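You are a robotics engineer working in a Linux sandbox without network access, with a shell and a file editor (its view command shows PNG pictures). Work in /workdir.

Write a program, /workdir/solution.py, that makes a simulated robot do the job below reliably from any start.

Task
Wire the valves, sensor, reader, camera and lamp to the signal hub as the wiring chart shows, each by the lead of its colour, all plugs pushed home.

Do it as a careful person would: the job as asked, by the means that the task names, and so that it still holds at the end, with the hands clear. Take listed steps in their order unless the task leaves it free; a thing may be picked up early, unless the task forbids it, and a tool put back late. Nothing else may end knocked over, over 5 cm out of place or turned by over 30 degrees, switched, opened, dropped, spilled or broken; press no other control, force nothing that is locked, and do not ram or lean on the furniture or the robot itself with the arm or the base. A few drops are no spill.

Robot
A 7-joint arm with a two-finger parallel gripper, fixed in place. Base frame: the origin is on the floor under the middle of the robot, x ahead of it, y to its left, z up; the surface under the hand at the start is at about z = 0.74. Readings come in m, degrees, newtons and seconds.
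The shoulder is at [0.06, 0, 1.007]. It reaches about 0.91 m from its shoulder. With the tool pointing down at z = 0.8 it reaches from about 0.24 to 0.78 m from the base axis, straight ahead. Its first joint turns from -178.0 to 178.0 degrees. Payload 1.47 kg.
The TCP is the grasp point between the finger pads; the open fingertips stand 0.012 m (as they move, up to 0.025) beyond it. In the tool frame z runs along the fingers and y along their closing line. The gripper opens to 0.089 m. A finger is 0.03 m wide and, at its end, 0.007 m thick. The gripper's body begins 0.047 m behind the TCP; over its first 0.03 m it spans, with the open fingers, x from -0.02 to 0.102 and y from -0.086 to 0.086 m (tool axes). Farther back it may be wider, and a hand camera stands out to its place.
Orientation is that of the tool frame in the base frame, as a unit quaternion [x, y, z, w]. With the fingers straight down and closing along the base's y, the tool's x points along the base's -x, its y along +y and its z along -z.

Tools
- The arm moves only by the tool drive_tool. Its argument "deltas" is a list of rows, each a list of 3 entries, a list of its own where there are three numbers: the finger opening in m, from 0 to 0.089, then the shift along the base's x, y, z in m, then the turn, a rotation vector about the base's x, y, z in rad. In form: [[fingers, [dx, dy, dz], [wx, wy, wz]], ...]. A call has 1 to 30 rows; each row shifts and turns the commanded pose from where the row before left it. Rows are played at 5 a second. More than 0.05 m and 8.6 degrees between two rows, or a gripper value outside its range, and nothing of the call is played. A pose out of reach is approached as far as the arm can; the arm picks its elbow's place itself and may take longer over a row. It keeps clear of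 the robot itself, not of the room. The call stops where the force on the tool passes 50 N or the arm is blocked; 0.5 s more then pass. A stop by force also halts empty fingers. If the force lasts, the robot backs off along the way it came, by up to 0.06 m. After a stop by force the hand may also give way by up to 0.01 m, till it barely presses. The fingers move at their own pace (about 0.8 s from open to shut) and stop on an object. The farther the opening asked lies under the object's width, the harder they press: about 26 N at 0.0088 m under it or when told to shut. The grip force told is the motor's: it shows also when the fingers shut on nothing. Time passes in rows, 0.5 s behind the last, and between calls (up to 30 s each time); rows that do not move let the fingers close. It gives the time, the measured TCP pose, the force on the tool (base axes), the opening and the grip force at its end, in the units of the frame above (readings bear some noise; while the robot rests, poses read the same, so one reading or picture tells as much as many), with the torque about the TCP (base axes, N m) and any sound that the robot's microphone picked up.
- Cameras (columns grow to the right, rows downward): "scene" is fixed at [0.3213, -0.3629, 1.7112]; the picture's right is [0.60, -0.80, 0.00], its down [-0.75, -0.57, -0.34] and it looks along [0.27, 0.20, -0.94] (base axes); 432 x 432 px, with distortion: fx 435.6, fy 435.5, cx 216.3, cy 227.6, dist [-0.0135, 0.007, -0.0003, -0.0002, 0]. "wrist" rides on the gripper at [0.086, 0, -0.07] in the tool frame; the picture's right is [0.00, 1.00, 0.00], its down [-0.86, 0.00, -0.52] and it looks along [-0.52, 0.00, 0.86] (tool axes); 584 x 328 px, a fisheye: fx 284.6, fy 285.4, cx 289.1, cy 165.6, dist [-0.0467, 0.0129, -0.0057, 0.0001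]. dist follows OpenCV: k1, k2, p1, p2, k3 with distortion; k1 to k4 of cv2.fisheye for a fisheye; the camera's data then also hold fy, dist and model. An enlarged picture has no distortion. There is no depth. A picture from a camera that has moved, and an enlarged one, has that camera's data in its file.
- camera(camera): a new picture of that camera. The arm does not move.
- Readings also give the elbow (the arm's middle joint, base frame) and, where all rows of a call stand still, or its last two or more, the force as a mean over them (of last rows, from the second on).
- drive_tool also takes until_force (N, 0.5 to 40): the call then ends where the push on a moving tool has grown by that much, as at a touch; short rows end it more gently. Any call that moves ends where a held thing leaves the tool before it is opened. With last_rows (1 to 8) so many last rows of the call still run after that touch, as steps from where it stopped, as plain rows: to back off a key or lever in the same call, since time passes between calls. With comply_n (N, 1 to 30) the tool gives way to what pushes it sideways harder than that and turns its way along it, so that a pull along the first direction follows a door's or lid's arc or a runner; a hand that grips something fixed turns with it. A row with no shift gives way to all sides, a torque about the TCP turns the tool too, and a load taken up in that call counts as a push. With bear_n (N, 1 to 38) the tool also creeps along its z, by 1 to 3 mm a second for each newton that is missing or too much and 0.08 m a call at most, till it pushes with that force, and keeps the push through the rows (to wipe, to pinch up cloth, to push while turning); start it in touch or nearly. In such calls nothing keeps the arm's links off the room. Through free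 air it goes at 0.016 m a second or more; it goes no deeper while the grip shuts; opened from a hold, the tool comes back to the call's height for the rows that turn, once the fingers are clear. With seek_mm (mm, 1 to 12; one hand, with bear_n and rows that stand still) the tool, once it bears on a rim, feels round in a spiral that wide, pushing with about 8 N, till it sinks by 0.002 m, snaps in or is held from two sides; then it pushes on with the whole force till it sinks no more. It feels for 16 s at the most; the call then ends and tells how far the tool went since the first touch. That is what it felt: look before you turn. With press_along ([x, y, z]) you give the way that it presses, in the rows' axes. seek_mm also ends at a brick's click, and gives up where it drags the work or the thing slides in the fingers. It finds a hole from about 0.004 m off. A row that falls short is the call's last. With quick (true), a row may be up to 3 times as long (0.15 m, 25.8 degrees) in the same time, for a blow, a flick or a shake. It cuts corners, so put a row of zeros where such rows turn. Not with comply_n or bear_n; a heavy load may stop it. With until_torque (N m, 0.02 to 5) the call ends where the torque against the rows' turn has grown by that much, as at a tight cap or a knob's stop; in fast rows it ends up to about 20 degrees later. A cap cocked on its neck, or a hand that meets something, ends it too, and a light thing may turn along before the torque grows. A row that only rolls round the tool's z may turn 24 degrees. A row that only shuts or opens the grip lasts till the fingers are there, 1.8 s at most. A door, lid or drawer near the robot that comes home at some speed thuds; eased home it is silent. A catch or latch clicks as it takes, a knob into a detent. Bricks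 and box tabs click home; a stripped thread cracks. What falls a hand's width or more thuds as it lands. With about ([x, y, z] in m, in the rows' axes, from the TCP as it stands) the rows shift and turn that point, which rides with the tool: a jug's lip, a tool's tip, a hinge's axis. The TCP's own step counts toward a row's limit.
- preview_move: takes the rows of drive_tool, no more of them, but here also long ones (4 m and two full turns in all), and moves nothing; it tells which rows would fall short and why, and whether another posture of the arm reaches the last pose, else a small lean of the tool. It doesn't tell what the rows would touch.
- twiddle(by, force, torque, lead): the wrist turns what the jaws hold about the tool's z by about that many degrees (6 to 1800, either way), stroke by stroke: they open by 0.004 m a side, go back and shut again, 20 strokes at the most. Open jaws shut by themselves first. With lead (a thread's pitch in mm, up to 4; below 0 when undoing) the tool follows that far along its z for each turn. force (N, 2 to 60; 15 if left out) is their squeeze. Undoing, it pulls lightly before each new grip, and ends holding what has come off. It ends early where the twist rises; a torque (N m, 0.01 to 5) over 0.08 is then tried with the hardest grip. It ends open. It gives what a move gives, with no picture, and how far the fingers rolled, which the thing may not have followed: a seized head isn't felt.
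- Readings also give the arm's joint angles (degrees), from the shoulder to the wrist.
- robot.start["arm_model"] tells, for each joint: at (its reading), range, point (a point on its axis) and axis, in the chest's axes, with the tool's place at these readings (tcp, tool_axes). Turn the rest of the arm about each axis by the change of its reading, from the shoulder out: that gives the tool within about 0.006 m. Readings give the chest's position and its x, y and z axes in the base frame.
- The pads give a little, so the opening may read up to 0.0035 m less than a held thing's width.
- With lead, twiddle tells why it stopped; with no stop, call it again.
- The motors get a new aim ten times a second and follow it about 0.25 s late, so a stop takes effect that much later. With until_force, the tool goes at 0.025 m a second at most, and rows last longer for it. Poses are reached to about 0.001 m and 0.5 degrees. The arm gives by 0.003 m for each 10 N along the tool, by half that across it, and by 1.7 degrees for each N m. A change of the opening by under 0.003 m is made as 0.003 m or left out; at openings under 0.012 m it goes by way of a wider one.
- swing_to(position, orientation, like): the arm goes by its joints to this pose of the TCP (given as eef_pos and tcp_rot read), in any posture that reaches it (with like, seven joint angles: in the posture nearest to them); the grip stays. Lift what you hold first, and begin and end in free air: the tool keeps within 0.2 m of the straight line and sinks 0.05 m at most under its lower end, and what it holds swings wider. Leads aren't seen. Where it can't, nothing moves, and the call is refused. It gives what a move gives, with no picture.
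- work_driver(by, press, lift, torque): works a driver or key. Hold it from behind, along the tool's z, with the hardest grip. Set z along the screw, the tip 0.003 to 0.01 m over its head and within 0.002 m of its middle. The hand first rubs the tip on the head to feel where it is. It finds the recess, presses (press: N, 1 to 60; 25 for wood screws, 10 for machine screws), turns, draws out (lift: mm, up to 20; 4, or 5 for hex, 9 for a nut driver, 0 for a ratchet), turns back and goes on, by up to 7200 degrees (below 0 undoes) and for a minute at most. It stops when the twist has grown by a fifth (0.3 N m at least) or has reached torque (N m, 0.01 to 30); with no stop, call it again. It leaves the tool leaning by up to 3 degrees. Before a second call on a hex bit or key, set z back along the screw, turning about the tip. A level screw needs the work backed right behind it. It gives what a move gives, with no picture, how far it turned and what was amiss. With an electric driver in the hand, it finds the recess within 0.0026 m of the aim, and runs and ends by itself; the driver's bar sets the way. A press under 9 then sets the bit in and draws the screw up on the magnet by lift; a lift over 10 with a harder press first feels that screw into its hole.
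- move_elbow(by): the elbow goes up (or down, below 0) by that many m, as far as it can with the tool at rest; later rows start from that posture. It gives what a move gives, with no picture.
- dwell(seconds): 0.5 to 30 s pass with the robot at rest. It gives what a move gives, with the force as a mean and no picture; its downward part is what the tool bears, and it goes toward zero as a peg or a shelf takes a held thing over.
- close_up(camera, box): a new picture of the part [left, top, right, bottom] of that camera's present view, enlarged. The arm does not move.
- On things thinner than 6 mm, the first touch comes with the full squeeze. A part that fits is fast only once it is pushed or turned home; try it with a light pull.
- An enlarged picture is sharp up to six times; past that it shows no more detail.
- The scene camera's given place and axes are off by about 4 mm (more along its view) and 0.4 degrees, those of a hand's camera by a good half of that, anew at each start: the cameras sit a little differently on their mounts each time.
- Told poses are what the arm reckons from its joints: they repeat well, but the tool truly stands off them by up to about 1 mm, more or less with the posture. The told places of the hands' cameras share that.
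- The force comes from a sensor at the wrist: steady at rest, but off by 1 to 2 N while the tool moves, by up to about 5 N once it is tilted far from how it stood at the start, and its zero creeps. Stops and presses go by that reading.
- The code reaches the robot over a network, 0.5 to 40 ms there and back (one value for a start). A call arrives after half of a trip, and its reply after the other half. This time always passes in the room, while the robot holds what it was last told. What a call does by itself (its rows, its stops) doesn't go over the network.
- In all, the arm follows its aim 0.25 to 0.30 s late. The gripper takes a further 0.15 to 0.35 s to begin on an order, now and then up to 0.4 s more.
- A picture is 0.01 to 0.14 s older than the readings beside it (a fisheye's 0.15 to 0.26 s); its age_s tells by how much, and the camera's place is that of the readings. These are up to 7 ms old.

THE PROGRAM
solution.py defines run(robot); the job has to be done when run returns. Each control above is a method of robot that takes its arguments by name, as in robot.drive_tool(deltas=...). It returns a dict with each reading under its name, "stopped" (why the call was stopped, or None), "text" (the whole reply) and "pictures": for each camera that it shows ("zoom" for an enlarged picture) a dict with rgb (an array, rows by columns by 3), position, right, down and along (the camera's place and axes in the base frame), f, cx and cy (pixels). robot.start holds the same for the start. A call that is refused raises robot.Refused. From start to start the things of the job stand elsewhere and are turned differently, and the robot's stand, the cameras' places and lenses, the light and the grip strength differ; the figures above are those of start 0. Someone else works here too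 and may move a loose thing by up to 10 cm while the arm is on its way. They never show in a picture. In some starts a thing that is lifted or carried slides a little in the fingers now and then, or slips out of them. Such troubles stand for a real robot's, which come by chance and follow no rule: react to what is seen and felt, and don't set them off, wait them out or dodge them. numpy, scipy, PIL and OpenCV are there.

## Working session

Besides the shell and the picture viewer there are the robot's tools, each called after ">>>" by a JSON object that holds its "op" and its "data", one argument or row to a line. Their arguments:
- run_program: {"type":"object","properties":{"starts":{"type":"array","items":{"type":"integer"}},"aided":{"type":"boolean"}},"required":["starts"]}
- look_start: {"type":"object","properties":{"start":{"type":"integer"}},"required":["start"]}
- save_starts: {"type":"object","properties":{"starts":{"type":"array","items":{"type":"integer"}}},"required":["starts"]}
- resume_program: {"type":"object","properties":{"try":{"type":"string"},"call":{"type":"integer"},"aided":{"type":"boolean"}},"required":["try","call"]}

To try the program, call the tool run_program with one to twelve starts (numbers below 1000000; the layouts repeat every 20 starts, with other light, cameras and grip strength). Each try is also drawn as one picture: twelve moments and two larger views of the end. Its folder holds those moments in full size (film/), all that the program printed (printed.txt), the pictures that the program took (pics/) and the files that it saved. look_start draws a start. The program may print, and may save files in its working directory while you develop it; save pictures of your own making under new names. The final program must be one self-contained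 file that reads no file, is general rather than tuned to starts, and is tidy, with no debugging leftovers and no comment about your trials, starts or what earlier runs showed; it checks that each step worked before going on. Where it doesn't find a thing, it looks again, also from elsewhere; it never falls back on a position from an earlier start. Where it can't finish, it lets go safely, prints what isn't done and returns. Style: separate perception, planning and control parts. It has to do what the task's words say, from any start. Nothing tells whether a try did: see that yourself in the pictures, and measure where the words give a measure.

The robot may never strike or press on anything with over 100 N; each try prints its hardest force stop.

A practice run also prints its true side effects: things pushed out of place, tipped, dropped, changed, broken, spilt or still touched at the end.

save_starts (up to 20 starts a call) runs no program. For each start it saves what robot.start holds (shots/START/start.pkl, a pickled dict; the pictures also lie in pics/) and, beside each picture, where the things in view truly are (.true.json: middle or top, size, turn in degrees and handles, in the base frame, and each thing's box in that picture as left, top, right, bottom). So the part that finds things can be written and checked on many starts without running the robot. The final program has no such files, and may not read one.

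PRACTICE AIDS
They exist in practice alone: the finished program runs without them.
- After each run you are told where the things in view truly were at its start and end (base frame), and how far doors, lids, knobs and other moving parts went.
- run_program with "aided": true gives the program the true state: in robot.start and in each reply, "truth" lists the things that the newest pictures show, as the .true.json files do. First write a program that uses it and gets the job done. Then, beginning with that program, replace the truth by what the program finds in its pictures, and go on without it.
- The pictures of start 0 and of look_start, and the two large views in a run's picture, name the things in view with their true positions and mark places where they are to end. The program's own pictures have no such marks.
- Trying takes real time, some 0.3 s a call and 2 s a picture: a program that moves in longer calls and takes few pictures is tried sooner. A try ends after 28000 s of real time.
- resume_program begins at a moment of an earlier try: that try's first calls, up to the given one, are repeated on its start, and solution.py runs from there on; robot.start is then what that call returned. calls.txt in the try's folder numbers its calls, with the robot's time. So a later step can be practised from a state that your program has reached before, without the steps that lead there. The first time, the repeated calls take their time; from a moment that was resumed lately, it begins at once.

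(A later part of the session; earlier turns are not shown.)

```bash
cd /workdir && cat src/50_plan.py src/55_order.py
```

```text
# ======================================================================================
# Planning: postures and grips
# ======================================================================================

SHOULDER = (0.06, 0.0, 1.007)
WRIST_BEHIND = 0.247
WRIST_ASIDE = 0.076
LONGEST_STRETCH = 0.632
STRETCHES = (0.40, 0.50, 0.56, 0.60, 0.62, 0.64)
TWIST_LIMITS = (42.0, 34.0, 27.5, 21.0, 16.5, 10.0)
ELBOW_RIGHT = (-85, 65, 85, 120, -80, 55, -130)
ELBOW_LEFT = (85, 65, -85, 120, 80, 55, 130)
OVER_TABLE = 0.0018
OVER_CORDS = 0.0048
HALF_WAY_UP = 0.009
HANGING = 0.011
BEST_LEAN = 17.0
BODY_GRIPS = (0.0195, 0.025, 0.030, 0.035)
TOW_GRIPS = (0.004, 0.012, 0.020, 0.028, 0.037, 0.049, 0.055)
GAPS = (0.006, 0.0035, 0.0018)
RELEASE_GAP = 0.008
SEARCHED_SPACE = ((-0.085, 0.025, 0.002), (-0.032, 0.0321, 0.001), (0.002, 0.045, 0.002))


@dataclass
class Grip:
    """The tool's pose around a plug, the opening to come down with, the thickness that the fingers
    should shut on, and how bad the choice is."""
    tool: np.ndarray
    opening: float
    thickness: float
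    cost: float

    @property
    def on_boot(self):
        return self.thickness < BODY_HEIGHT


@functools.cache
def gripper_points(opening):
    """Points that fill the gripper, in the tool's frame."""
    inner = opening / 2
    half = np.vstack([
        block((-FINGER_HALF_WIDTH, inner, 0.016), (FINGER_HALF_WIDTH, inner + 0.007, FINGER_REACH), 0.005),
        block((-FINGER_HALF_WIDTH, inner, -0.015), (FINGER_HALF_WIDTH, inner + 0.012, 0.016), 0.007),
        block((-0.012, inner, -0.030), (0.012, inner + 0.026, -0.015), 0.013),
        block((-0.020, 0.0, -0.047), (0.020, 0.065, -0.030), 0.02),
        block((-0.028, 0.0, -0.120), (0.028, 0.050, -0.047), 0.028),
        block((-0.058, 0.0, -0.120), (-0.030, 0.018, -0.080), 0.02),
        block((0.070, 0.0, -0.100), (0.107, 0.045, -0.067), 0.04)])
    return np.vstack([half, half * [1, -1, 1]])


def plug_boxes(pose, width):
    """A plug as obstacles, each a frame with a low and a high corner."""
    half, boot = BODY_HEIGHT / 2, BOOT_RADII[0] - 0.001
    return [(pose, (-BODY_LENGTH, -width / 2, -half), (0.0, width / 2, half)),
            (pose, (-PLUG_LENGTH, -boot, -boot), (-BODY_LENGTH, boot, boot))]


def rail_boxes(rail, but=None):
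    """The housings, what may stand on the devices, the chart behind them and the plugs that are in."""
    floor = rail.pose @ shift(z=-SOCKET_HEIGHT)
    low, high = rail.ends
    boxes = [(floor, (0.0, low - 0.02, 0.0), (0.2, high + 0.02, HOUSING_HEIGHT)),
             (floor, (0.065, low, 0.0), (0.3, high, 0.2))]
    boxes += [(socket.pose, (0.008, -0.035, 0.0), (0.1, 0.035, 0.125)) for socket in rail.devices]
    for socket in rail.sockets:
        if socket.filled and socket is not but:
            boxes += plug_boxes(socket.pose, socket.kind.width)
    return boxes


def least_distance(points, boxes):
    """How near points come to the obstacles, below zero where they are inside one."""
    least, middle = np.inf, frame(points.mean(0))
    for pose, low, high in boxes:
        if distance(pose, middle) < 0.15 + np.linalg.norm(np.subtract(high, low)):
            local = apply(invert(pose), points)
            least = min(least, np.maximum(low - local, local - high).max(1).min())
    return least


def clearance(tool, opening, boxes):
    return least_distance(apply(tool, gripper_points(round(opening, 4))), boxes)


def stretch_and_twist(tool):
    """For a pose, how far the wrist is from the shoulder, and how far the tool is turned to the right of that line."""
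    x, y, z = apply(invert(tool @ shift(z=-WRIST_BEHIND)), SHOULDER)
    return np.hypot(np.hypot(x, y) - WRIST_ASIDE, z), -bearing((x, y))


def in_reach(tool, spare=0.0):
    """Whether the wrist gets to its place for a pose with the elbow still bent."""
    return stretch_and_twist(tool)[0] + spare < LONGEST_STRETCH


def steepest(pose_for, least_lean):
    """The pose with the least lean that is well in reach."""
    poses = [pose_for(lean) for lean in np.arange(least_lean, 50.0, 1.0)]
    return next((pose for pose in poses if in_reach(pose, 0.016)), poses[-1])


def room_to_turn(posture, tools):
    """How many degrees the last joint has to spare at the worst of these poses. It lives on the elbow's
    standing out to one side, which a stretched arm does less."""
    stretches, twists = np.transpose([stretch_and_twist(tool) for tool in tools])
    return min(np.interp(stretches, STRETCHES, TWIST_LIMITS) + (twists if posture is ELBOW_RIGHT else -twists))


def best_room(tools):
    return max(room_to_turn(posture, tools) for posture in (ELBOW_RIGHT, ELBOW_LEFT))


def choose_posture(tools, present):
    """The side for the elbow that leaves the last joint room for all these poses."""
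    if present is not None and room_to_turn(present, tools) > 3:
        return present
    return max((ELBOW_RIGHT, ELBOW_LEFT), key=lambda posture: room_to_turn(posture, tools))


def tool_around(plug, floor, back, lean, side=0.0):
    """The tool with its fingertips on both sides of a plug, their middle this far back from its front,
    their lowest corner no lower than floor."""
    underside = apply(plug, [-min(back, BODY_LENGTH), 0, 0])[2] - BODY_HEIGHT / 2
    height = max(floor, underside + 0.0005) + FINGER_HALF_WIDTH * np.sin(np.radians(lean)) - plug[2, 3]
    return flattened(plug) @ shift(-back, side, height) @ leaning(lean) @ shift(z=-FINGER_REACH)


def contact_share(tool, plug):
    """How much of the flat of the plug's side the pads cover."""
    flat = BODY_HEIGHT / 2 - BODY_ROUNDING
    side = block((BODY_ROUNDING - BODY_LENGTH, 0, -flat), (-BODY_ROUNDING, 0, flat), 0.001)
    local = apply(invert(tool) @ plug, side)
    return float(np.mean((np.abs(local[:, 0]) < FINGER_HALF_WIDTH) & (local[:, 2] < FINGER_REACH - 0.001)))


def thickness_at(back, width):
    """What the fingers shut on when their middle is this far back from a plug's front."""
    on_boot = back - FINGER_HALF_WIDTH - BODY_LENGTH
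    return width if on_boot < 0 else 2 * float(np.interp(on_boot, (0, BOOT_LENGTH), BOOT_RADII))


def usual_hold(plug):
    """The tool around a plug that has nothing near it."""
    return tool_around(plug, plug[2, 3] - BODY_HEIGHT / 2 + OVER_TABLE, 0.021, BEST_LEAN)


def seated_grip(plug, lead):
    """The grip on a plug that is in a socket."""
    return Grip(usual_hold(plug), lead.kind.width + RELEASE_GAP, lead.kind.width, 0.0)


class Surroundings:
    """A step's plug and what is around it: solid things as boxes, cords as clutter in the maps."""

    def __init__(self, step, rail, boxes, maps):
        self.step, self.plug, self.lead, self.rail, self.boxes = step, step.plug, step.lead, rail, boxes
        ground = level((*self.plug[:2, 3], rail.table), yaw_of(self.plug))
        points = grid(*(np.arange(*span) for span in SEARCHED_SPACE))
        x, y, z = points.T
        parts = np.array_split(apply(ground, points), 4)
        clutter = {colour: np.concatenate([clutter_at(maps, part, [colour]) for part in parts]) for colour in COLOURS}
        own_half_width = np.where(x > -BODY_LENGTH - 0.004, self.lead.kind.width / 2, 0.005)
        clutter[self.lead.colour] *= np.abs(y) > own_half_width + 0.003
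        above = (x > -0.055) & (x < 0.0) & (np.abs(y) < self.lead.kind.width / 2 + 0.013) & (z > HANGING)
        self.hanging = {colour: min(amount[above].sum() / 40, 1.0) for colour, amount in clutter.items()}
        clutter = np.max(list(clutter.values()), axis=0)
        self.points, self.clutter = points[clutter > 0.1], clutter[clutter > 0.1]

    def cords(self, back, lean, right, left):
        """How much cord lies on the table, and how much hangs above it, where the fingers come down
        between right and left of the plug's axis; each from 0 to 1."""
        x, y, z = self.points.T
        off_middle = np.abs(x + back + z * np.tan(np.radians(lean)))
        swept = (off_middle < FINGER_HALF_WIDTH + 0.002) & (y > -right) & (y < left)
        return (min(self.clutter[swept & (z < 0.003)].sum() / 12, 1.0),
                min(self.clutter[swept & (z > HANGING)].sum() / 40, 1.0))

    def roofed(self, grip):
        """Whether something hangs over the plug ahead of the fingers, so that it cannot be lifted where it lies."""
        x, y, z = self.points.T
        ahead = apply(invert(flattened(self.plug)) @ grip.tool, (-FINGER_HALF_WIDTH, 0.0, FINGER_REACH))[0]
        roof = (x > ahead) & (x < self.lead.kind.tip) & (np.abs(y) < self.step.width / 2) & (z > BODY_HEIGHT + 0.004)
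        return self.clutter[roof].sum() > 30

    def grips(self, back, lean):
        """The ways to come down around the plug at one place and lean. What was tried before costs more."""
        thickness = thickness_at(back, self.step.width)
        heights = (HALF_WAY_UP,) if self.step.on_side and thickness == BODY_HEIGHT else (OVER_TABLE, OVER_CORDS)
        for left, right, height in itertools.product(GAPS, GAPS, heights):
            tool = tool_around(self.plug, self.rail.table + height, back, lean, (left - right) / 2)
            opening = thickness + left + right
            room = clearance(tool, opening, self.boxes)
            if room > 0.0 and in_reach(tool):
                lying, hanging = self.cords(back, lean, *(thickness / 2 + gap + 0.007 for gap in (right, left)))
                tried = sum(np.exp(-distance(tool, grip.tool) / 0.01) for grip in self.step.socket.grips)
                cost = (0.0005 / min(left, right, room + 0.0005) + 0.0001 / max(left, right) + 1.5 * hanging
                        + (0.8 if height == OVER_TABLE else 0.1) * lying + 0.5 * tried)
                yield Grip(tool, opening, thickness, cost)


def plan_grip(around):
    """The best grip by which a plug can be taken and pushed into its socket, or None."""
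    plug, socket, grips = around.plug, around.step.socket, []
    fixed = rail_boxes(around.rail, but=socket)
    for back, lean in itertools.product(BODY_GRIPS, (5, 10, 15, 20, 25)):
        tool = tool_around(plug, around.rail.table + OVER_TABLE, back, lean)
        seated = socket.pose @ invert(plug) @ tool
        if (not in_reach(seated) or best_room([tool, seated]) < 0
                or clearance(seated, around.lead.kind.width + RELEASE_GAP, fixed) < 0.002):
            continue
        for grip in around.grips(back, lean):
            share = contact_share(grip.tool, plug)
            grip.cost += 1.2 * max(0.5 - share, 0.0) + 0.015 * abs(lean - BEST_LEAN)
            if share > 0.15:
                grips.append(grip)
    return min(grips, key=lambda grip: grip.cost, default=None)


def plan_tow(around):
    """The best grip for dragging a plug out into the open, by its body or its boot, or None."""
    grips = []
    for back, lean in itertools.product(TOW_GRIPS, (0, 7, 14)):
        for grip in around.grips(back, lean):
            corner = apply(grip.tool, (-FINGER_HALF_WIDTH, 0.0, FINGER_REACH))[2] - around.plug[2, 3]
            grip.cost += 0.15 + 60 * max(corner + 0.002, 0.0) if grip.on_boot else 0.0
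            if grip.on_boot or contact_share(grip.tool, around.plug) > 0.12:
                grips.append(grip)
    return min(grips, key=lambda grip: grip.cost, default=None)


# ======================================================================================
# Planning: the hanging cords
# ======================================================================================

def bend_between(seated, other):
    """Where the middle of a cord lies, seen from above, when its plugs have two poses: it makes a V."""
    first, second = (apply(pose, (-PLUG_LENGTH, 0.0, 0.0))[:2] for pose in (seated, other))
    span = np.linalg.norm(second - first) + 1e-6
    away = (second - first)[::-1] * [-1, 1] / span
    away *= -np.sign(away @ seated[:2, 0])
    return (first + second) / 2 + away * np.sqrt(max(CORD_LEG ** 2 - span ** 2 / 4, 0.0))


def hanging_cord(seated, drift):
    """Points along a plug in a socket and its cord, which drifts aside at an angle, and how unsure each is."""
    t = np.linspace(0, 1, 30)[:, None]
    cord = 2 * t * (1 - t) * [-0.05, 0.0, 0.0] + t ** 2 * apply(turn("z", drift), (-CORD_LEG, 0.0, 0.0))
    points = np.vstack([np.outer(np.linspace(0, -PLUG_LENGTH, 8), [1, 0, 0]), cord - [PLUG_LENGTH, 0, 0]])
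    return apply(seated, points), 0.002 + 0.08 * np.append(np.zeros(8), np.linalg.norm(cord, axis=1))


def cord_from(socket, lead, loose=None):
    """The cord that hangs from a socket while the lead's other plug lies loose at a pose, or else is in too."""
    other = lead.other_end(socket).pose if loose is None else loose
    bend = apply(invert(socket.pose @ shift(-PLUG_LENGTH)), (*bend_between(socket.pose, other), 0.0))
    limit = 90 if loose is None else 18
    return hanging_cord(socket.pose, np.clip(bearing(-bend), -limit, limit))


def present_cords(leads):
    """The cord that hangs from each filled socket, by lead and socket."""
    return {(lead, socket): cord_from(socket, lead, next(iter(lead.last_seen), None))
            for lead in leads for socket in lead.sockets if socket.filled}


def cover(cords, plug, width):
    """How likely cords are to be in the way of the fingers at a plug, or to be lifted with it."""
    chances = [0.0]
    for points, spread in cords:
        x, y, _ = apply(invert(flattened(plug)), points).T
        beside = ndtr(-np.maximum(np.abs(x + 0.025) - 0.021, np.abs(y) - width / 2 - 0.012) / spread)
        behind = ndtr((0.008 - np.abs(y)) / spread) * ramp(x, -0.12, -0.06) * (x < 0)
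        chances.append(np.max(beside + 0.25 * behind))
    return float(max(chances))


def worst_cover(leads, step, hanging):
    """The lead and the filled socket whose cord most likely hangs over a step's plug, or None.
    hanging tells how much of each colour was seen there."""
    chances = {(lead, socket): cover([cord], step.plug, step.lead.kind.width) + 0.5 * hanging.get(lead.colour, 0.0)
               - distance(socket.pose, step.plug) for (lead, socket), cord in present_cords(leads).items()}
    worst = max(chances, key=chances.get, default=None)
    return worst if worst and chances[worst] > 0.15 else None


def crosses(cords, start, end):
    """Whether the straight way of a plug between two poses meets any of the cords."""
    way = [frame(share * (end[:3, 3] - start[:3, 3])) @ start for share in np.linspace(0.3, 1.0, 6)]
    return any(cover(cords, plug, 0.0) > 0.4 for plug in way)


# ======================================================================================
# Planning: the order of the plugs, and where they wait
# ======================================================================================

SOCKET_MARGIN = 0.027
PLUG_SPACING = 0.044
LANE_SLACK = 0.010
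BEYOND_RAIL = 0.06
BEST_SPAN = 0.10
MOST_TOWS = 3
TIPPING = 45.0


def steps_of(leads, rail):
    """What is left to do. A lead's left plug belongs to its left socket."""
    return [Step(lead, plug, socket) for lead in leads for plug, socket in
            zip(sorted(lead.last_seen, key=lambda plug: -rail.along(plug)), lead.open_sockets)]


def place_of(plug, rail):
    return rail.along(plug @ shift(-BODY_LENGTH / 2))


def off_lane(place, lane):
    """How far to the left a plug has to go to be in a lane."""
    return np.clip(place, *lane) - place


class Plan:
    """The leads are wired in layers: each whole lead in turn, over the cords of those before it. Until then its
    plugs wait in lanes outside the stretch that those cords hang across. The order is the one with the fewest
    plugs to move into their lanes. row lists the steps from right to left."""

    def __init__(self, steps, rail, hand_pose):
        self.rail, self.hand_place = rail, rail.along(hand_pose)
        bound_for = {step: place_of(step.plug, rail) + step.lead.leap * (not step.socket.tows) for step in steps}
        self.middles = {step.lead: np.mean([bound_for[end] for end in steps if end.lead is step.lead])
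                        for step in steps}
        self.spans = {lead: [rail.along(socket.pose) for socket in lead.sockets] for lead in self.middles}
        self.row = sorted(steps, key=lambda step: (self.middles[step.lead], place_of(step.plug, rail)))
        self.places = np.array([place_of(step.plug, rail) for step in self.row])
        self.movable = np.array([step.socket.tows + step.socket.setbacks < MOST_TOWS for step in self.row])
        self.room = np.add(rail.ends, (-BEYOND_RAIL, BEYOND_RAIL))
        self.order = min(itertools.permutations(self.middles), key=self.cost)
        for step, *lane in zip(self.row, *self.lanes(self.order)):
            step.lane = lane

    def lanes(self, order):
        """The right and the left ends of the row's lanes when the leads are wired in an order."""
        right, left = np.repeat(self.room[:, None], len(self.row), 1)
        for i, step in enumerate(self.row):
            margin = SOCKET_MARGIN + step.lead.kind.width / 2
            for earlier in order[:order.index(step.lead)]:
                if self.middles[earlier] < self.middles[step.lead]:
                    right[i] = max(right[i], max(self.spans[earlier]) + margin)
                else:
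                    left[i] = min(left[i], min(self.spans[earlier]) - margin)
        stagger = PLUG_SPACING * np.arange(len(self.row))
        return (np.maximum.accumulate(right - stagger) + stagger,
                np.minimum.accumulate((left - stagger)[::-1])[::-1] + stagger)

    def cost(self, order):
        """About how many tows an order takes. A lead that is begun comes first, unless it was unplugged again."""
        right, left = self.lanes(order)
        moves = np.abs(off_lane(self.places, (right, left)))
        tows = np.where(self.movable, 1.0, 3.0) @ (moves > LANE_SLACK) + 5 * moves.sum()
        way = np.abs(np.diff([self.hand_place, *map(self.middles.get, order)])).sum()
        waiting = order[0].open_sockets
        urge = 0.5 * (len(waiting) == 1) - 1.5 * sum(socket.unplugs for socket in waiting)
        return tows + 50 * np.maximum(right - left, 0.0).sum() + 0.2 * way - urge

    def next_tow(self):
        """The nearest step whose plug has to move to its lane and has no other to wait for, or None."""
        moves = off_lane(self.places, self.lanes(self.order))
        ways = np.append(np.sign(moves) * (np.abs(moves) > LANE_SLACK) * self.movable, 0).astype(int)
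        ready = [step for i, step in enumerate(self.row) if ways[i] and ways[i + ways[i]] != ways[i]]
        return min(ready, key=lambda step: abs(self.middles[step.lead] - self.hand_place), default=None)

    def next_plug(self):
        """The step of the first lead that leaves its other plug best. A narrow V of cord shoves that plug
        against the rail, a wide one swings it round."""
        steps = [step for step in self.row if step.lead is self.order[0]]

        def cost(end):
            span = (self.rail.along(steps[end].socket.pose) - place_of(steps[end - 1].plug, self.rail)) * (2 * end - 1)
            return max(20 * (BEST_SPAN - span), 2 * (span - BEST_SPAN)) + 0.15 * steps[end].socket.setbacks

        return steps[min(range(len(steps)), key=cost)]


def make_plan(steps, rail, hand_pose):
    """A Plan that drags no cord from under another lead's plugs: that lead is lifted across it first."""
    plan = Plan(steps, rail, hand_pose)
    tow = plan.next_tow()
    for lead in plan.order:
        if tow and tow.lead.colour in lead.beneath and not lead.leap:
            lead.leap = 2 * (plan.middles[tow.lead] - plan.middles[lead])
            return Plan(steps, rail, hand_pose)
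    return plan


def awkwardness(plug, socket):
    """How near the last joint comes to its stop on the way from a plug to a socket: 0 with room to spare."""
    return np.interp(best_room([usual_hold(plug), usual_hold(socket.pose)]), (-60.0, 8.0, 16.0), (12.0, 0.2, 0.0))


def towed(step, place):
    """How a step's plug lies when it is moved to a place: it points away from its cord's middle.
    That follows half way, unless the other plug is in and holds it."""
    bend = apply(step.plug, (-PLUG_LENGTH - CORD_LEG, 0.0, 0.0)) + (place - step.plug[:3, 3]) / 2
    spot = level(place, bearing(place - bend))
    other = step.lead.other_end(step.socket)
    return level(place, bearing(place[:2] - bend_between(other.pose, spot))) if other.filled else spot


def posture_for_tow(step, grip, rail, present):
    """The posture that suits a grip and the turn of its plug on the way to its lane."""
    aside = rail.pose[:3, 1] * off_lane(place_of(step.plug, rail), step.lane)
    spot = towed(step, step.plug[:3, 3] + aside)
    return choose_posture([grip.tool, spot @ invert(flattened(step.plug)) @ grip.tool], present)


def roll_for(step, grip, posture):
    """The roll with which a plug is laid down: one that lay on its side is tipped towards the elbow, to fall flat."""
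    return turn("x", TIPPING * (step.on_side and not grip.on_boot) * (1 if posture is ELBOW_RIGHT else -1))


def plan_spot(step, others, grip, cords, boxes, table_map, posture):
    """Where to lay a step's plug down: near by and in its lane, with room for the fingers on both sides, out of
    the way of hanging cords, and with its own cord off the other steps."""
    lead, rail = step.lead, table_map.rail
    hold = roll_for(step, grip, posture) @ invert(flattened(step.plug)) @ grip.tool
    foreign = [colour for colour in COLOURS if colour != lead.colour]
    under = block((-0.045, -0.011, 0.0), (0.012, 0.011, 0.0), 0.003)
    beside = block((-0.040, -0.024, 0.0), (0.0, 0.024, 0.0), 0.003)
    far_end = lead.other_end(step.socket)
    mate = next((other.plug for other in others if other.lead is lead), far_end.pose)
    side = 1 if step.socket is lead.sockets[0] else -1

    def cost_of(spot):
        clutter = sum(clutter_at([table_map], apply(spot, zone), foreign, 0.3).mean() for zone in (under, beside))
        own = [hanging_cord(spot, 0.0)] + ([cord_from(far_end, lead, spot)] if far_end.filled else [])
        covering = sum(cover(own, other.plug, other.lead.kind.width) for other in others)
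        crossed = side * (rail.along(spot) - rail.along(mate)) < 0
        move, bend = distance(spot, rail.lying(step.plug)), spot @ shift(-PLUG_LENGTH - CORD_LEG)
        strain = abs(distance(bend, spot) - distance(bend, mate))
        cramped = (invert(rail.pose) @ spot)[0, 3] + 0.06
        return (4 * clutter + 2 * cover(cords, spot, lead.kind.width + 0.008) + 0.5 * covering + crossed
                + 60 * abs(off_lane(place_of(spot, rail), step.lane)) + awkwardness(spot, step.socket)
                + 3 * move + (move < LANE_SLACK) + 6 * strain + 9 * max(cramped, 0.0))

    def feasible(spot):
        tool = spot @ hold
        return (distance(spot, mate) < 0.3 and in_reach(tool) and room_to_turn(posture, [tool]) > 0
                and clearance(tool, grip.opening, boxes) > 0.001
                and least_distance(apply(spot, np.vstack([under, beside])), boxes) > 0.005)

    across = np.clip(rail.along(step.plug), *step.lane) + np.arange(-0.12, 0.121, 0.005)
    places = apply(rail.pose, grid(np.arange(-0.045, -0.17, -0.015), across, [BODY_HEIGHT / 2 - SOCKET_HEIGHT]))
    spot = next(filter(feasible, sorted((towed(step, place) for place in places), key=cost_of)), None)
    if spot is None:
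        raise Trouble(f"there is no free place for the {lead.colour} plug")
    return spot
```

```bash
cd /workdir && cat src/62_look.py src/65_handle.py
```

```text
# ======================================================================================
# Control: looking
# ======================================================================================

SCAN_PLACES = ((-0.11, -0.24), (-0.11, 0.0), (-0.11, 0.22), (-0.06, 0.11), (-0.06, -0.12), (-0.2, -0.36),
               (-0.24, -0.14), (-0.24, 0.14), (-0.2, 0.36), (-0.05, 0.34), (-0.05, -0.36))
FAINT_PLUG = 0.5


def survey(hand, offset):
    """Find the sockets, calibrate the camera on them and read the chart. Gives the rail and the leads.
    offset shifts the places from which it looks."""
    hand.opening, hand.calibration = WIDE_OPEN, Calibration()
    for across in (-0.04, 0.12, -0.16):
        hand.travel(hand.viewpoint((0.70, across + offset, TABLE_GUESS + SOCKET_HEIGHT), 0.34, 25, 0))
        face = find_hub(hand.look())
        if face is not None:
            break
    else:
        raise Trouble("the hub was not found")

    def look_at(place, span, lean, yaw, radius):
        point = apply(face, place)
        hand.travel(hand.viewpoint(point + [0.0, offset, 0.0], span, lean, yaw_of(face) + yaw, rise=6.0))
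        return hand.look_closely(point, radius)

    chart = look_at((0.14, 0.0, 0.15), 0.46, 45, 0, 0.23)
    views = [look_at((0.0, across, 0.0), span, lean, yaw, 0.15) for across, span, lean, yaw in (
        (0.0, 0.32, 44, 0), (0.0, 0.22, 28, 0), (0.0, 0.30, 3, 0), (0.0, 0.27, 28, -32), (0.23, 0.25, 33, 0),
        (-0.23, 0.25, 33, 0), (0.0, 0.27, 28, 35))]
    _, face, places, _ = calibrate(views, face, HUB_PLACES)
    places = list(places)
    for pose, _ in itertools.chain(*(scan_face(view, face) for view in views)):
        place = (invert(face) @ pose)[1, 3]
        if np.abs(np.subtract(places, place)).min() > 0.02:
            places.append(place)
    calibration, face, places, kinds = calibrate(views, face, places)
    calibration.balance = white_balance(views[1], face)
    hand.calibration = calibration
    sockets = [Socket(face @ shift(y=place), kind) for place, kind in zip(places, kinds)]
    rail = Rail(face, sockets[:len(HUB_PLACES)], [socket for socket in sockets[len(HUB_PLACES):] if socket.kind])
    for number, socket in enumerate(rail.hub, 1):
        socket.name = f"hub {number}"
    chart.pose = calibration.camera(chart.told, chart.twists)
    chart.rgb *= calibration.balance
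    rows = read_chart(chart, rail)
    if len(rows) != len(rail.hub) or len(rows) > len(rail.devices):
        raise Trouble("the chart's rows and the devices' sockets do not tally")
    leads = match_chart(rows, rail, views)
    rail.devices = [socket for socket in rail.devices if any(socket in lead.sockets for lead in leads)]
    return rail, leads


class Lookout:
    """Takes the camera to what has to be seen, and keeps track of the loose plugs."""

    def __init__(self, hand, rail, leads):
        self.hand, self.rail, self.leads = hand, rail, leads

    def look_down(self, point):
        """Map the table around a point, from as steeply above as the arm can, and note the plugs on it."""
        point = (min(point[0], self.rail.pose[0, 3] - 0.05), point[1], self.rail.table)
        self.hand.opening = 0.03
        self.hand.travel(self.hand.viewpoint(point, 0.27, 0.0, bearing(point), rise=12.0))
        table_map = TableMap(self.hand.look(), self.rail)
        for lead in self.leads:
            lead.note(table_map.loose_plugs(lead))
            if not any(socket.grips for socket in self.rail.sockets):
                lead.beneath |= table_map.cords_beneath(lead)
        return table_map

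    def look_into_doubts(self, lead, table_map):
        """Enlarge what may be a lead's missing plug. Notes it if it is, and gives what still shows only faintly."""
        doubts = []
        for _, pose in [entry for entry in table_map.sightings(lead) if lead.is_new(entry[1])][:2]:
            if lead.missing:
                closer = TableMap(self.hand.look_closely(pose[:3, 3], 0.065), self.rail)
                lead.note(closer.loose_plugs(lead))
                doubts += [(score, lead, pose) for score, pose in closer.sightings(lead) if score > FAINT_PLUG]
        return doubts

    def scan_table(self):
        """Look over the table from one place after another until no loose plug is missing.
        At last the best of the faint sightings have to do."""
        doubts = []
        for place in SCAN_PLACES:
            if any(lead.missing for lead in self.leads):
                table_map = self.look_down(apply(self.rail.pose, (*place, 0.0)))
                for lead in self.leads:
                    doubts += self.look_into_doubts(lead, table_map) if lead.missing else []
        for _, lead, pose in sorted(doubts, key=lambda doubt: -doubt[0]):
            if lead.missing and lead.is_new(pose):
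                lead.note([pose])

    def views_of(self, step):
        """Enlarged pictures of a lying plug from above, from aside and from behind. Setbacks vary the places."""
        hand, tries = self.hand, step.socket.setbacks
        middle = apply(step.plug, (-0.03, 0.0, 0.0))
        behind = steepest(lambda lean: shift(z=0.075) @ tool_around(step.plug, self.rail.table, 0.02, lean), 12.0)
        if not in_reach(behind) or clearance(behind, hand.opening, rail_boxes(self.rail)) < 0.005:
            behind = hand.viewpoint(middle, 0.2, 12.0, bearing(middle), rise=6.0)
        posture = choose_posture([behind, usual_hold(step.socket.pose)], hand.posture)
        hand.take_posture(posture if room_to_turn(posture, [behind]) > 0 else choose_posture([behind], hand.posture))
        aside = np.array([0.0, np.copysign(0.1, middle[1]) * (-1) ** tries, 0.0])
        beside = hand.viewpoint(middle - aside, 0.22, 12.0, bearing(middle - aside), rise=12.0)
        above = hand.viewpoint(middle + 0.15 * (tries % 3) * aside, 0.25, 0.0, bearing(middle), rise=14.0)
        views = []
        for tool in (beside, above, behind):
            hand.travel(tool)
            views.append(hand.look_closely(middle, 0.065))
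        return [views[1], views[0], views[2]]

    def inspect(self, step):
        """Measure a step's plug, and give its surroundings."""
        rail, lead, views = self.rail, step.lead, self.views_of(step)
        maps = [TableMap(view, rail) for view in views]
        nearby = [pose for _, pose in maps[0].sightings(lead)
                  if lead.nearest(pose) is step.plug and apart(pose, step.plug) < 0.03]
        guess = max([*nearby[:1], step.plug], key=lambda pose: fit_plug(views[:1], pose, lead, ON_TABLE)[1])
        plug, share = fit_lying_plug(views, guess, lead, rail)
        if share < 0.4:
            if not nearby:
                lead.forget(step.plug)
            lead.note([pose for pose in maps[0].loose_plugs(lead) if apart(pose, step.plug) > SAME_PLUG])
            raise Trouble(f"the {lead.colour} plug is not where it seemed to be")
        lead.forget(step.plug)
        step.on_side, boxes, measured = lies_on_side(plug), rail_boxes(rail), [(lead, plug)]
        step.plug = plug = flattened(plug) if step.on_side else plug
        for other in self.leads:
            found = [pose for pose in maps[0].loose_plugs(other) if apart(pose, plug) > SAME_PLUG]
            other.note([plug] + found if other is lead else found)
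            for pose in other.last_seen:
                if pose is not plug:
                    if apart(pose, plug) < 0.06:
                        pose = fit_plug(views[:1], pose, other, ON_TABLE)[0]
                        measured.append((other, pose))
                    boxes += plug_boxes(pose, other.kind.width)
        for table_map, (owner, pose) in itertools.product(maps, measured):
            table_map.explain(owner, pose)
        return Surroundings(step, rail, boxes, maps)

    def plug_at(self, lead, socket):
        """The pose of the lead's plug in a socket, seen from above or else from behind. None where none shows."""
        hand, middle = self.hand, apply(socket.pose, (-0.02, 0.0, 0.0))
        for tool in (hand.viewpoint(middle, 0.22, 2.0, self.rail.yaw, rise=14.0),
                     frame((-0.01, 0.0, 0.07)) @ usual_hold(socket.pose)):
            hand.travel(tool)
            view = hand.look_closely(middle, 0.04)
            mouth = measure_band(view, socket.pose)
            plug, share = fit_seated_plug(view, mouth, lead)
            if share > 0.55:
                return socket.pose @ invert(mouth) @ plug
        return None


# ======================================================================================
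# Control: handling a plug
# ======================================================================================

ENTER_FORCE = 10.0
ENTERED = 0.003
CATCH = 0.0055
PUSH_FORCES = (22.0, 32.0)
SEARCHES = (0.003, 0.005)
YIELD = 0.00032
TOW_HEIGHT = 0.03
CARRY_HEIGHT = 0.068


class Handling:
    """One plug from the grip to the letting go, which ends the with-block. After trouble on the way
    it is laid back first. held is its pose in the tool's frame."""

    def __init__(self, hand, rail, lead):
        self.hand, self.rail, self.lead = hand, rail, lead
        self.held = self.refuge = None

    def __enter__(self):
        return self

    def __exit__(self, trouble, *_):
        hand = self.hand
        if trouble and self.refuge is not None:
            attempt(self.lay, self.refuge, CARRY_HEIGHT)
        if hand.opening == SHUT:
            hand.set_fingers(hand.width + RELEASE_GAP)
        hand.move(hand.pose @ shift(z=-0.065), stride=0.02)

    @property
    def plug(self):
        return self.hand.pose @ self.held

    @property
    def gripping(self):
        return self.hand.width > 0.003

    @property
    def place(self):
        """The plug's pose in the rail's frame."""
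        return invert(self.rail.pose) @ self.plug

    def take(self, plug, grip):
        """Come down around a plug and shut the fingers on it."""
        hand, lead = self.hand, self.lead
        hand.opening = grip.opening
        hand.move(grip.tool @ shift(z=-0.07), grip.tool @ shift(z=-0.055), stride=0.02, rest=0)
        hand.feel(grip.tool @ shift(z=-0.022), force=4.0)
        for force in (3.0, 6.0):
            if hand.feel(frame(grip.tool[:3, 3], hand.pose[:3, :3]), force=force, stride=0.003):
                break
            if (invert(grip.tool) @ hand.pose)[2, 3] > -0.005:
                hand.move(hand.pose @ shift(z=-0.0004 * force))
                break
        else:
            raise Trouble(f"a finger came down on something beside the {lead.colour} plug")
        hand.set_fingers(SHUT)
        thinner, thicker = (0.004, 0.004) if grip.on_boot else (0.0015, 0.00075)
        if not -thinner < hand.width - grip.thickness < thicker:
            raise Trouble(f"the fingers did not shut on the {lead.colour} plug alone")
        held = invert(hand.pose) @ plug
        self.held = shift(held[0, 3], 0.0, held[2, 3]) @ turn("y", np.degrees(np.arctan2(-held[2, 0], held[0, 0])))
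        self.refuge = self.rail.lying(plug @ shift(-0.04 * (plug[2, 3] > self.rail.table + 0.03)))

    def tool_for(self, place):
        return self.rail.pose @ place @ invert(self.held)

    def lead_along(self, *places, force=6.0):
        """Take the plug through poses in the rail's frame, stopping if it is lost or its cord holds it back."""
        if not self.hand.feel(*map(self.tool_for, places), force=force, stride=0.02):
            raise Trouble(f"the {self.lead.colour} plug was lost or held back on its way")

    def lay(self, spot, height):
        """Carry the plug at a height over the table to a spot and lower it there, or where the way ends."""
        here, there, up = self.place, invert(self.rail.pose) @ spot, height - SOCKET_HEIGHT
        self.refuge = None
        try:
            if self.gripping:
                self.lead_along(level((min(here[0, 3], -0.03), here[1, 3], up), yaw_of(here)),
                                level((*there[:2, 3], up), yaw_of(there)), frame((*there[:2, 3], up), there[:3, :3]))
        finally:
            if self.gripping:
                self.hand.feel(frame((0.0, 0.0, spot[2, 3] - self.plug[2, 3])) @ self.hand.pose, force=3.0)
            self.lead.note([self.rail.lying(self.plug)])

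    def draw_back(self):
        """Pull the plug back along its cord, just off the table."""
        self.lead_along(self.place @ shift(z=0.004), self.place @ shift(-0.04, 0.0, 0.006))

    def carry(self, socket):
        """Bring the plug over the other plugs to its socket."""
        here, up = self.place, CARRY_HEIGHT - SOCKET_HEIGHT
        before, along = -self.lead.kind.tip - 0.021, self.rail.along(socket.pose)
        back = min(here[0, 3], before - 0.01)
        self.lead_along(level((back, here[1, 3], up), yaw_of(here)), shift(back, along, up), shift(before, along, up))
        if self.hand.heard("pop"):
            raise Trouble(f"the hand with the {self.lead.colour} plug caught a cord and pulled that cord's plug out")

    def touch_housing(self, socket):
        """Learn how far the plug stands out of the fingers by touching the housing under a socket with its tip."""
        tip, along = self.lead.kind.tip, self.rail.along(socket.pose)
        self.lead_along(shift(-tip - 0.021, along, -0.012))
        if self.hand.feel(self.tool_for(shift(0.012 - tip, along, -0.012)), force=3.0, stride=0.0015):
            raise Trouble(f"the {self.lead.colour} plug has slid too far into the fingers")
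        self.held = self.held @ shift(-tip - self.place[0, 3])
        self.hand.move(self.plug @ shift(-0.01) @ invert(self.held), stride=0.005, rest=0)

    def aim(self, socket, touched):
        """From just before and below a socket, measure the plug in the fingers and the mouth in one picture.
        Gives the mouth's pose."""
        hand, lead = self.hand, self.lead
        self.lead_along(shift(-lead.kind.tip - 0.021, self.rail.along(socket.pose), -0.009))
        hand.drive([STILL])
        view = hand.look_closely(apply(self.plug, (-0.008, 0.0, 0.004)), 0.038)
        plug, share = fit_held_plug(view, self.plug, lead, touched)
        room = clearance(socket.pose @ invert(plug) @ hand.pose, hand.width, rail_boxes(self.rail, but=socket))
        if share < 0.25 or room < 0.0 or abs(hand.width - lead.kind.width) > 0.002:
            raise Trouble(f"the {lead.colour} plug does not sit well in the fingers")
        self.held = invert(hand.pose) @ plug
        mouth = measure_mouth(view, socket.pose, 0.004)
        return socket.pose if mouth is None else mouth[0]

    def push_home(self, mouth, search):
        """Set the plug's tip into a mouth, feeling round for it by search where it meets the rim, and push.
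        Gives whether it snapped in, and how far it stayed out."""
        hand, tip, inward = self.hand, self.lead.kind.tip, mouth[:3, 0]

        def outcome():
            return hand.heard("snap"), -(invert(mouth) @ self.plug)[0, 3]

        def push(rows, force, **feeling):
            hand.drive([STILL] * rows, bear_n=force, press_along=list(inward), **feeling)
            return outcome()

        hand.move(mouth @ shift(-tip - 0.013) @ invert(self.held), stride=0.01)
        for gap in (0.008, 0.003):
            hand.slide(self.held @ shift(tip), mouth @ shift(-gap))
        free = hand.force
        hand.forget("snap")
        snapped, gap = push(7, ENTER_FORCE)
        if not snapped and gap > CATCH:
            self.give_way(free - ENTER_FORCE * inward, 2.0)
            snapped, gap = outcome()
        if not snapped and gap > tip - ENTERED:
            snapped, gap = push(2, PUSH_FORCES[0], seek_mm=round(1000 * search))
        for force in PUSH_FORCES:
            if not snapped and gap < tip - ENTERED:
                snapped, gap = push(9, force)
        self.give_way(free - 1.5 * inward, 3.5)
        return snapped, gap

    def give_way(self, wanted, tolerance):
        """Yield to the force on the tool until it is the wanted one. That frees a tip which the arm's
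        springiness has pressed aside, and keeps the arm from springing when it lets go."""
        for _ in range(4):
            load = self.hand.force - wanted
            if np.linalg.norm(load) < tolerance:
                return
            self.hand.drive([(YIELD * load, np.zeros(3)), STILL, STILL])

    def withdraw(self):
        """Pull the plug straight back until its tip is clear of the housing. Its own pop is no news."""
        another_popped = self.hand.heard("pop")
        self.lead_along(shift(min(-self.lead.kind.tip - 0.008 - self.place[0, 3], 0.0)) @ self.place, force=25.0)
        if not another_popped:
            self.hand.forget("pop")

    def insert(self, socket):
        """Aim the plug and push it until it snaps in or is felt to be all the way in."""
        for again, search in enumerate(SEARCHES):
            if again:
                self.touch_housing(socket)
            snapped, gap = self.push_home(self.aim(socket, touched=again > 0), search)
            if snapped or (again and -0.005 < gap < 0.0005):
                return
            self.withdraw()
        raise Trouble(f"the {self.lead.colour} plug did not go into {socket.name}")
```

```bash
cd /workdir && cat src/70_job.py; cat dev/tail.py; cat dev/t56.py
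```

```text
# ======================================================================================
# The job
# ======================================================================================

ROUNDS = 5
MOVES_PER_ROUND = 40
SETBACKS_PER_ROUND = 3
TOW_COST = 0.9
TOWS_IN_ALL = 10
UNPLUG_COST = 1.45
MOST_UNPLUGS = 2
HOME_GAP = 0.001


class Wiring:
    """Plugs the leads in, one end after the other, and sees that they stay in."""

    def __init__(self, hand, rail, leads):
        self.hand, self.rail, self.leads = hand, rail, leads
        self.lookout = Lookout(hand, rail, leads)

    # ---- moves ----

    def handling(self, lead, *tools):
        self.hand.take_posture(choose_posture(tools, self.hand.posture))
        return Handling(self.hand, self.rail, lead)

    def pick_up(self, handling, around, grip):
        """Take a loose plug, and draw it out from between its neighbours or from under a cord."""
        around.step.socket.grips.append(grip)
        handling.take(around.plug, grip)
        around.lead.forget(around.plug)
        if grip.on_boot or around.roofed(grip):
            handling.draw_back()

    def plug_in(self, around, grip):
        """Take a loose plug and push it into its socket."""
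        step = around.step
        with self.handling(step.lead, grip.tool, step.socket.pose @ invert(step.plug) @ grip.tool) as handling:
            self.pick_up(handling, around, grip)
            handling.carry(step.socket)
            handling.insert(step.socket)
        self.confirm(step.lead, step.socket)

    def tow(self, around, grip, table_map):
        """Move a loose plug to its lane, or to where it is easier to take."""
        step, cords = around.step, list(present_cords(self.leads).values())
        others = [other for other in steps_of(self.leads, self.rail) if other.plug is not step.plug]
        step.socket.tows += 1
        posture = posture_for_tow(step, grip, self.rail, self.hand.posture)
        spot = plan_spot(step, others, grip, cords, around.boxes, table_map, posture)
        self.hand.take_posture(posture)
        with Handling(self.hand, self.rail, step.lead) as handling:
            self.pick_up(handling, around, grip)
            height = CARRY_HEIGHT if crosses(cords, step.plug, spot) else TOW_HEIGHT
            handling.lay(spot @ roll_for(step, grip, posture), height)

    def unplug(self, lead, socket, table_map):
        """Pull a plug out again and lay it aside, because its cord hangs over another."""
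        others, grip = steps_of(self.leads, self.rail), seated_grip(socket.pose, lead)
        cords = [cord for (owner, _), cord in present_cords(self.leads).items() if owner is not lead]
        boxes = rail_boxes(self.rail, but=socket)
        for other in others:
            boxes += plug_boxes(other.plug, other.lead.kind.width)
        socket.unplugs += 1
        spot = plan_spot(Step(lead, socket.pose, socket), others, grip, cords, boxes, table_map,
                         choose_posture([grip.tool], self.hand.posture))
        with self.handling(lead, grip.tool) as handling:
            handling.take(socket.pose, grip)
            socket.filled = socket.home = False
            handling.withdraw()
            handling.lay(spot, CARRY_HEIGHT)

    def reseat(self, lead, socket, plug):
        """Pull out a plug that does not sit right and push it in anew."""
        grip = seated_grip(plug, lead)
        with self.handling(lead, grip.tool) as handling:
            handling.take(plug, grip)
            socket.filled = socket.home = False
            handling.withdraw()
            handling.insert(socket)
        self.confirm(lead, socket)

    # ---- checks ----

    def examine(self, lead, socket):
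        """See whether there is a plug in a socket and whether it is home. Gives its pose, or None."""
        plug = self.lookout.plug_at(lead, socket)
        socket.filled = plug is not None
        socket.home = socket.filled and socket.gap(plug) < HOME_GAP
        return plug

    def confirm(self, lead, socket):
        """See that a plug which was just pushed in is home."""
        socket.filled = True
        self.examine(lead, socket)
        if not socket.home:
            raise Trouble(f"the {lead.colour} plug does not show home in {socket.name}")

    def check(self, lead, socket):
        """Put a socket's plug right if it has crept out. True where it was home."""
        plug = self.examine(lead, socket)
        if socket.filled and not socket.home:
            self.reseat(lead, socket, plug)
            return False
        return socket.home

    def audit(self, wanted):
        """Check the wanted sockets from right to left. True where all their plugs were home."""
        pairs = [(lead, socket) for lead in self.leads for socket in lead.sockets if wanted(lead, socket)]
        pairs.sort(key=lambda pair: self.rail.along(pair[1].pose))
        return all([attempt(self.check, lead, socket) for lead, socket in pairs])

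    # ---- choices ----

    def serve(self, step, table_map):
        """Plug a step's plug in, or clear the way for that, whichever promises more."""
        socket, options = step.socket, []
        around = attempt(self.lookout.inspect, step)
        blocker = worst_cover(self.leads, step, around.hanging if around else {})
        if around:
            if not step.on_side and (grip := plan_grip(around)):
                options.append((grip.cost, self.plug_in, (around, grip)))
            if socket.tows < TOWS_IN_ALL and (grip := plan_tow(around)):
                options.append((grip.cost + TOW_COST + 0.4 * socket.tows, self.tow, (around, grip, table_map)))
        elif step.lead.nearest(step.plug) is not step.plug:
            raise Trouble(f"the {step.lead.colour} plug has to be looked at anew")
        elif not blocker:
            step.lead.forget(step.plug)
        if blocker and blocker[1].unplugs < MOST_UNPLUGS and (around or socket.setbacks):
            cost = UNPLUG_COST + 0.5 * blocker[1].unplugs - 0.1 * socket.setbacks
            options.append((cost, self.unplug, (*blocker, table_map)))
        if not options:
            raise Trouble(f"the {step.lead.colour} plug cannot be taken as it lies")
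        _, move, arguments = min(options, key=lambda option: option[0])
        move(*arguments)

    def make_way(self, step, table_map):
        """Move a plug to its lane, from under where cords are going to hang."""
        around = self.lookout.inspect(step)
        grip = plan_tow(around)
        if grip is None or grip.cost > UNPLUG_COST:
            raise Trouble(f"there is no room to move the {step.lead.colour} plug aside")
        self.tow(around, grip, table_map)

    def steps(self, patience):
        return [step for step in steps_of(self.leads, self.rail) if step.socket.setbacks < patience]

    def advance(self, patience):
        """Plan, look where the plan begins and plan again until the two agree; then make one move."""
        table_map = looked_at = None
        for _ in range(3):
            plan = make_plan(self.steps(patience), self.rail, self.hand.pose)
            in_the_way = plan.next_tow()
            step = in_the_way or plan.next_plug()
            if table_map and apart(step.plug, looked_at) < 0.06:
                break
            looked_at, table_map = step.plug, self.lookout.look_down(step.plug[:3, 3])
        step.plug = step.lead.nearest(step.plug)
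        try:
            (self.make_way if in_the_way else self.serve)(step, table_map)
        except Trouble:
            step.socket.setbacks += 1
            raise

    def work_round(self, patience):
        """Make moves until no plug is left that has had fewer setbacks than patience allows."""
        missing = 0
        for _ in range(MOVES_PER_ROUND):
            if self.hand.heard("pop"):
                self.hand.forget("pop")
                self.audit(lambda _, socket: socket.filled)
            if sum(lead.missing for lead in self.leads) > missing:
                attempt(self.lookout.scan_table)
                self.audit(lambda lead, socket: lead.missing and not socket.filled)
            missing = sum(lead.missing for lead in self.leads)
            if not self.steps(patience):
                return
            attempt(self.advance, patience)

    def run(self):
        for number in range(1, ROUNDS + 1):
            self.work_round(number * SETBACKS_PER_ROUND)
            if self.audit(lambda *_: True):
                return


def run(robot):
    hand = Hand(robot)
    found = next(filter(None, (attempt(survey, hand, offset) for offset in (0.0, 0.03, -0.03, 0.06))), None)
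    if found is None:
        print("Not done: the sockets and the chart could not be made out, so nothing is wired.")
    else:
        rail, leads = found
        Wiring(hand, rail, leads).run()
        missing = [f"the {lead.colour} plug into {socket.name}"
                   for lead in leads for socket in lead.sockets if not socket.home]
        print(f"Not done: {', '.join(missing)}." if missing else "All plugs are home.")
    attempt(hand.retire)


# ---- development logging ----
import pickle as _pickle, time as _time, traceback as _tb
np.set_printoptions(precision=3, suppress=True, linewidth=200)
_T0 = _time.time(); _N = [0]; _PIC = [0]; _COL = [None]
def _show(p):
    e = Rotation.from_matrix(p[:3, :3]).as_euler('ZYX', degrees=True)
    return f'({p[0,3]*1e3:.1f},{p[1,3]*1e3:.1f},{p[2,3]*1e3:.1f} y{e[0]:.1f} p{e[1]:.1f} r{e[2]:.1f})'
def _sock(s): return 'H' + s.name[-1] if s.name.startswith('hub') else 'D'
def _fmt(x):
    if isinstance(x, np.ndarray) and x.shape == (4, 4): return _show(x)
    if isinstance(x, Grip): return f'Grip({_show(x.tool @ invert(leaning(0)))} o{x.opening*1e3:.1f} t{x.thickness*1e3:.1f} c{x.cost:.2f})'
    if isinstance(x, Surroundings): return f'{x.lead.colour}@{_show(x.plug)}' + ''.join(f' hang-{c}{v:.1f}' for c, v in x.hanging.items() if v > .1)
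    if isinstance(x, Lead): return x.colour
    if isinstance(x, Step): return f'{x.lead.colour}@{_show(x.plug)}->{_sock(x.socket)}'
    if isinstance(x, Socket): return _sock(x)
    if isinstance(x, (list, tuple)): return '[' + ', '.join(_fmt(y) for y in x[:6]) + (f' ..{len(x)}' if len(x) > 6 else '') + ']'
    if isinstance(x, (float, np.floating)): return f'{x:.4f}'
    if isinstance(x, np.ndarray) and x.size > 20: return f'<{x.shape}>'
    if isinstance(x, (str, int, bool, np.bool_, np.ndarray, type(None))): return str(x)
    if isinstance(x, View): return f'pic{getattr(x, "n", "?")}'
    return type(x).__name__
class _Robot:
    def __init__(s, r): s.r = r; s.start = r.start; s.Refused = r.Refused
    def __getattr__(s, name):
        def call(**kw):
            t = _time.time(); rep = getattr(s.r, name)(**kw); _N[0] += 1
            opts = {k: v for k, v in kw.items() if k not in ('deltas', 'press_along', 'orientation', 'camera')}
            line = f'    #{_N[0]} {name} {len(kw.get("deltas", ""))} {opts} {_time.time() - t:.1f}s'
            if 'eef_pos' in rep:
                T = frame(rep['eef_pos'], Rotation.from_quat(rep['tcp_rot']).as_matrix())
                line += f' t={rep.get("time_s")} {_show(T @ invert(leaning(0)))} F{np.array(rep.get("mean force", rep["force"]))} o{rep["opening"]*1e3:.1f} j{np.round(rep["joint angles"]).astype(int)}'
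            known = ('time_s', 'eef_pos', 'tcp_rot', 'force', 'mean force', 'moment', 'opening', 'grip_force', 'joint angles', 'elbow', 'chest', 'joints allow')
            if not rep.get('pictures'): line += ' ' + ' | '.join(l for l in rep['text'].split('\n') if not l.startswith(known))
            if rep.get('stopped'): line += ' STOPPED ' + str(rep['stopped'])
            for c, p in (rep.get('pictures') or {}).items():
                p = dict(p); _PIC[0] = _N[0]; cv2.imwrite(f'p{_N[0]:04d}.png', p.pop('rgb')[..., ::-1]); _pickle.dump(p, open(f'p{_N[0]:04d}.pkl', 'wb'))
            if rep.get('pictures') and 'truth' in rep:
                _pickle.dump(rep['truth'], open(f't{_N[0]:04d}.pkl', 'wb'))
                if _COL[0]: line += ' TRUE ' + ' '.join(f"({t['centre'][0]*1e3:.0f},{t['centre'][1]*1e3:.0f},{t['centre'][2]*1e3:.0f} y{t.get('yaw',-90)+90:.0f} t{t.get('tilt')})" for t in rep['truth'] if t['name'] == _COL[0] + ' plug')
            print(line, flush=True)
            return rep
        return call
_view_of = Hand.view_of
def _vo(self, reply):
    v = _view_of(self, reply); v.n = _PIC[0]; return v
Hand.view_of = _vo
_DEPTH = [0]
def _trace(owner, name, enter=False, quiet=False):
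    f = owner.get(name) if isinstance(owner, dict) else getattr(owner, name, None)
    if f is None: return
    def g(*a, **k):
        if enter and len(a) > 1 and isinstance(a[1], Lead): _COL[0] = a[1].colour
        if enter and len(a) > 1 and isinstance(a[1], Step): _COL[0] = a[1].lead.colour
        if enter: print(f'> {name} {_fmt(a[1:])} [{_time.time() - _T0:.0f}s]', flush=True)
        t = _time.process_time(); _DEPTH[0] += quiet
        try: r = f(*a, **k)
        finally: _DEPTH[0] -= quiet
        if not _DEPTH[0] and (r is not None or not enter): print(f'  {name}{"" if enter else _fmt(a)[:170]} = {_fmt(r)} cpu{_time.process_time() - t:.1f}', flush=True)
        return r
    if isinstance(owner, dict): owner[name] = g
    else: setattr(owner, name, g)
for _n in ('find_hub', 'calibrate', 'read_chart', 'plan_grip', 'plan_tow', 'match_chart', 'worst_cover', 'crosses', 'fit_lying_plug', 'fit_held_plug', 'fit_seated_plug'): _trace(globals(), _n)
_trace(globals(), 'plan_spot', quiet=True)
for _c in (Wiring, Lookout, Handling):
    for _n, _f in list(vars(_c).items()):
        if callable(_f) and (not _n.startswith('_') or _n == '__exit__') and _n not in ('tool_for', 'lead_along', 'give_way', 'handling', 'steps', 'views_of'): _trace(_c, _n, enter=True)
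_Plan = Plan
class Plan(_Plan):
    def __init__(s, steps, rail, place):
        t = _time.process_time(); super().__init__(steps, rail, place)
        v = s.next_tow()
        print('  PLAN', ''.join(l.colour[:3] + ' ' for l in s.order), '|', ' '.join(f'{x.lead.colour[:3]}{_sock(x.socket)}({x.plug[0,3]*1e3:.0f},{x.plug[1,3]*1e3:.0f},{yaw_of(x.plug):.0f})@{p*1e3:.0f}{m*1e3:+.0f}' for x, p, m in zip(s.row, s.places, off_lane(s.places, s.lanes(s.order)))), f'c{s.cost(s.order):.2f}', 'TOW ' + _fmt(v) if v else '', f'cpu{_time.process_time() - t:.1f}', flush=True)
_trace(Surroundings, 'roofed')
_advance = Wiring.advance
def _adv(self, patience):
    if _N[0] > _LIMIT: raise SystemError('time limit')
    print('  STATE', _N[0], [(l.colour, "".join(str(int(s.filled) + int(s.home)) for s in l.sockets)) for l in self.leads])
    return _advance(self, patience)
Wiring.advance = _adv
_LIMIT = 700
_survey = survey
def survey(hand, offset):
    r = _survey(hand, offset); rail, leads = r
    print('SURVEY', _show(rail.pose), 'J', np.round(hand.calibration.joints * 1e3, 1), 'M', np.round(hand.calibration.mount * 1e3, 1), hand.calibration.balance, [(l.colour, [(s.name, round(rail.along(s.pose), 4)) for s in l.sockets], PLUG_KINDS.index(l.kind)) for l in leads])
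    _pickle.dump(dict(face=rail.pose, joints=hand.calibration.joints, mount=hand.calibration.mount, balance=hand.calibration.balance, hand_mount=hand.mount, hub=[(s.pose, PLUG_KINDS.index(s.kind)) for s in rail.hub], dev=[(s.pose, PLUG_KINDS.index(s.kind)) for s in rail.devices],
                      leads=[(l.colour, [rail.sockets.index(s) for s in l.sockets]) for l in leads]), open('survey.pkl', 'wb'))
    return r
_find_plugs = TableMap.find_plugs
def _fp(self, colour, width):
    r = _find_plugs(self, colour, width)
    if colour == _COL[0]: print('  find_plugs', colour, _fmt(r))
    return r
TableMap.find_plugs = _fp
_run = run
def run(robot):
    try: _run(_Robot(robot))
    except Exception: _tb.print_exc(file=__import__('sys').stdout)
    print((' ' * 1500 + '\n') + 'END', round(_time.time() - _T0), 's real')
import re,glob,sys,numpy as np,collections
c=collections.defaultdict(list)
for f in sorted(glob.glob(f'../runs/{sys.argv[1]}*/printed.txt')):
    last=None;t0=0
    for l in open(f):
        if l.startswith('Setback'): print(f[8:20],l.strip()[:300])
        m=re.search(r'#(\d+) (\w+).* t=([\d.]+) .* j\[([^\]]*)\](.*)',l)
        if not m: continue
        j=[int(a) for a in m[4].split()]; t=float(m[3])
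        if m[2]=='swing_to': c[(tuple(np.round(np.array(last)[[0,1,6]]/40).astype(int)),tuple(np.round(np.array(j)[[0,1,6]]/40).astype(int)),re.search(r"'like': \[(-?)",l)[1])].append((last,j,round(t-t0,1),m[5].strip()))
        last=j;t0=t
for k,v in sorted(c.items()): print(len(v),v[0][0],'->',v[0][1],k[2],'dt',np.percentile([x[2] for x in v],[0,25,50,75,100]).round(1),[x for x in v if x[3]])
```

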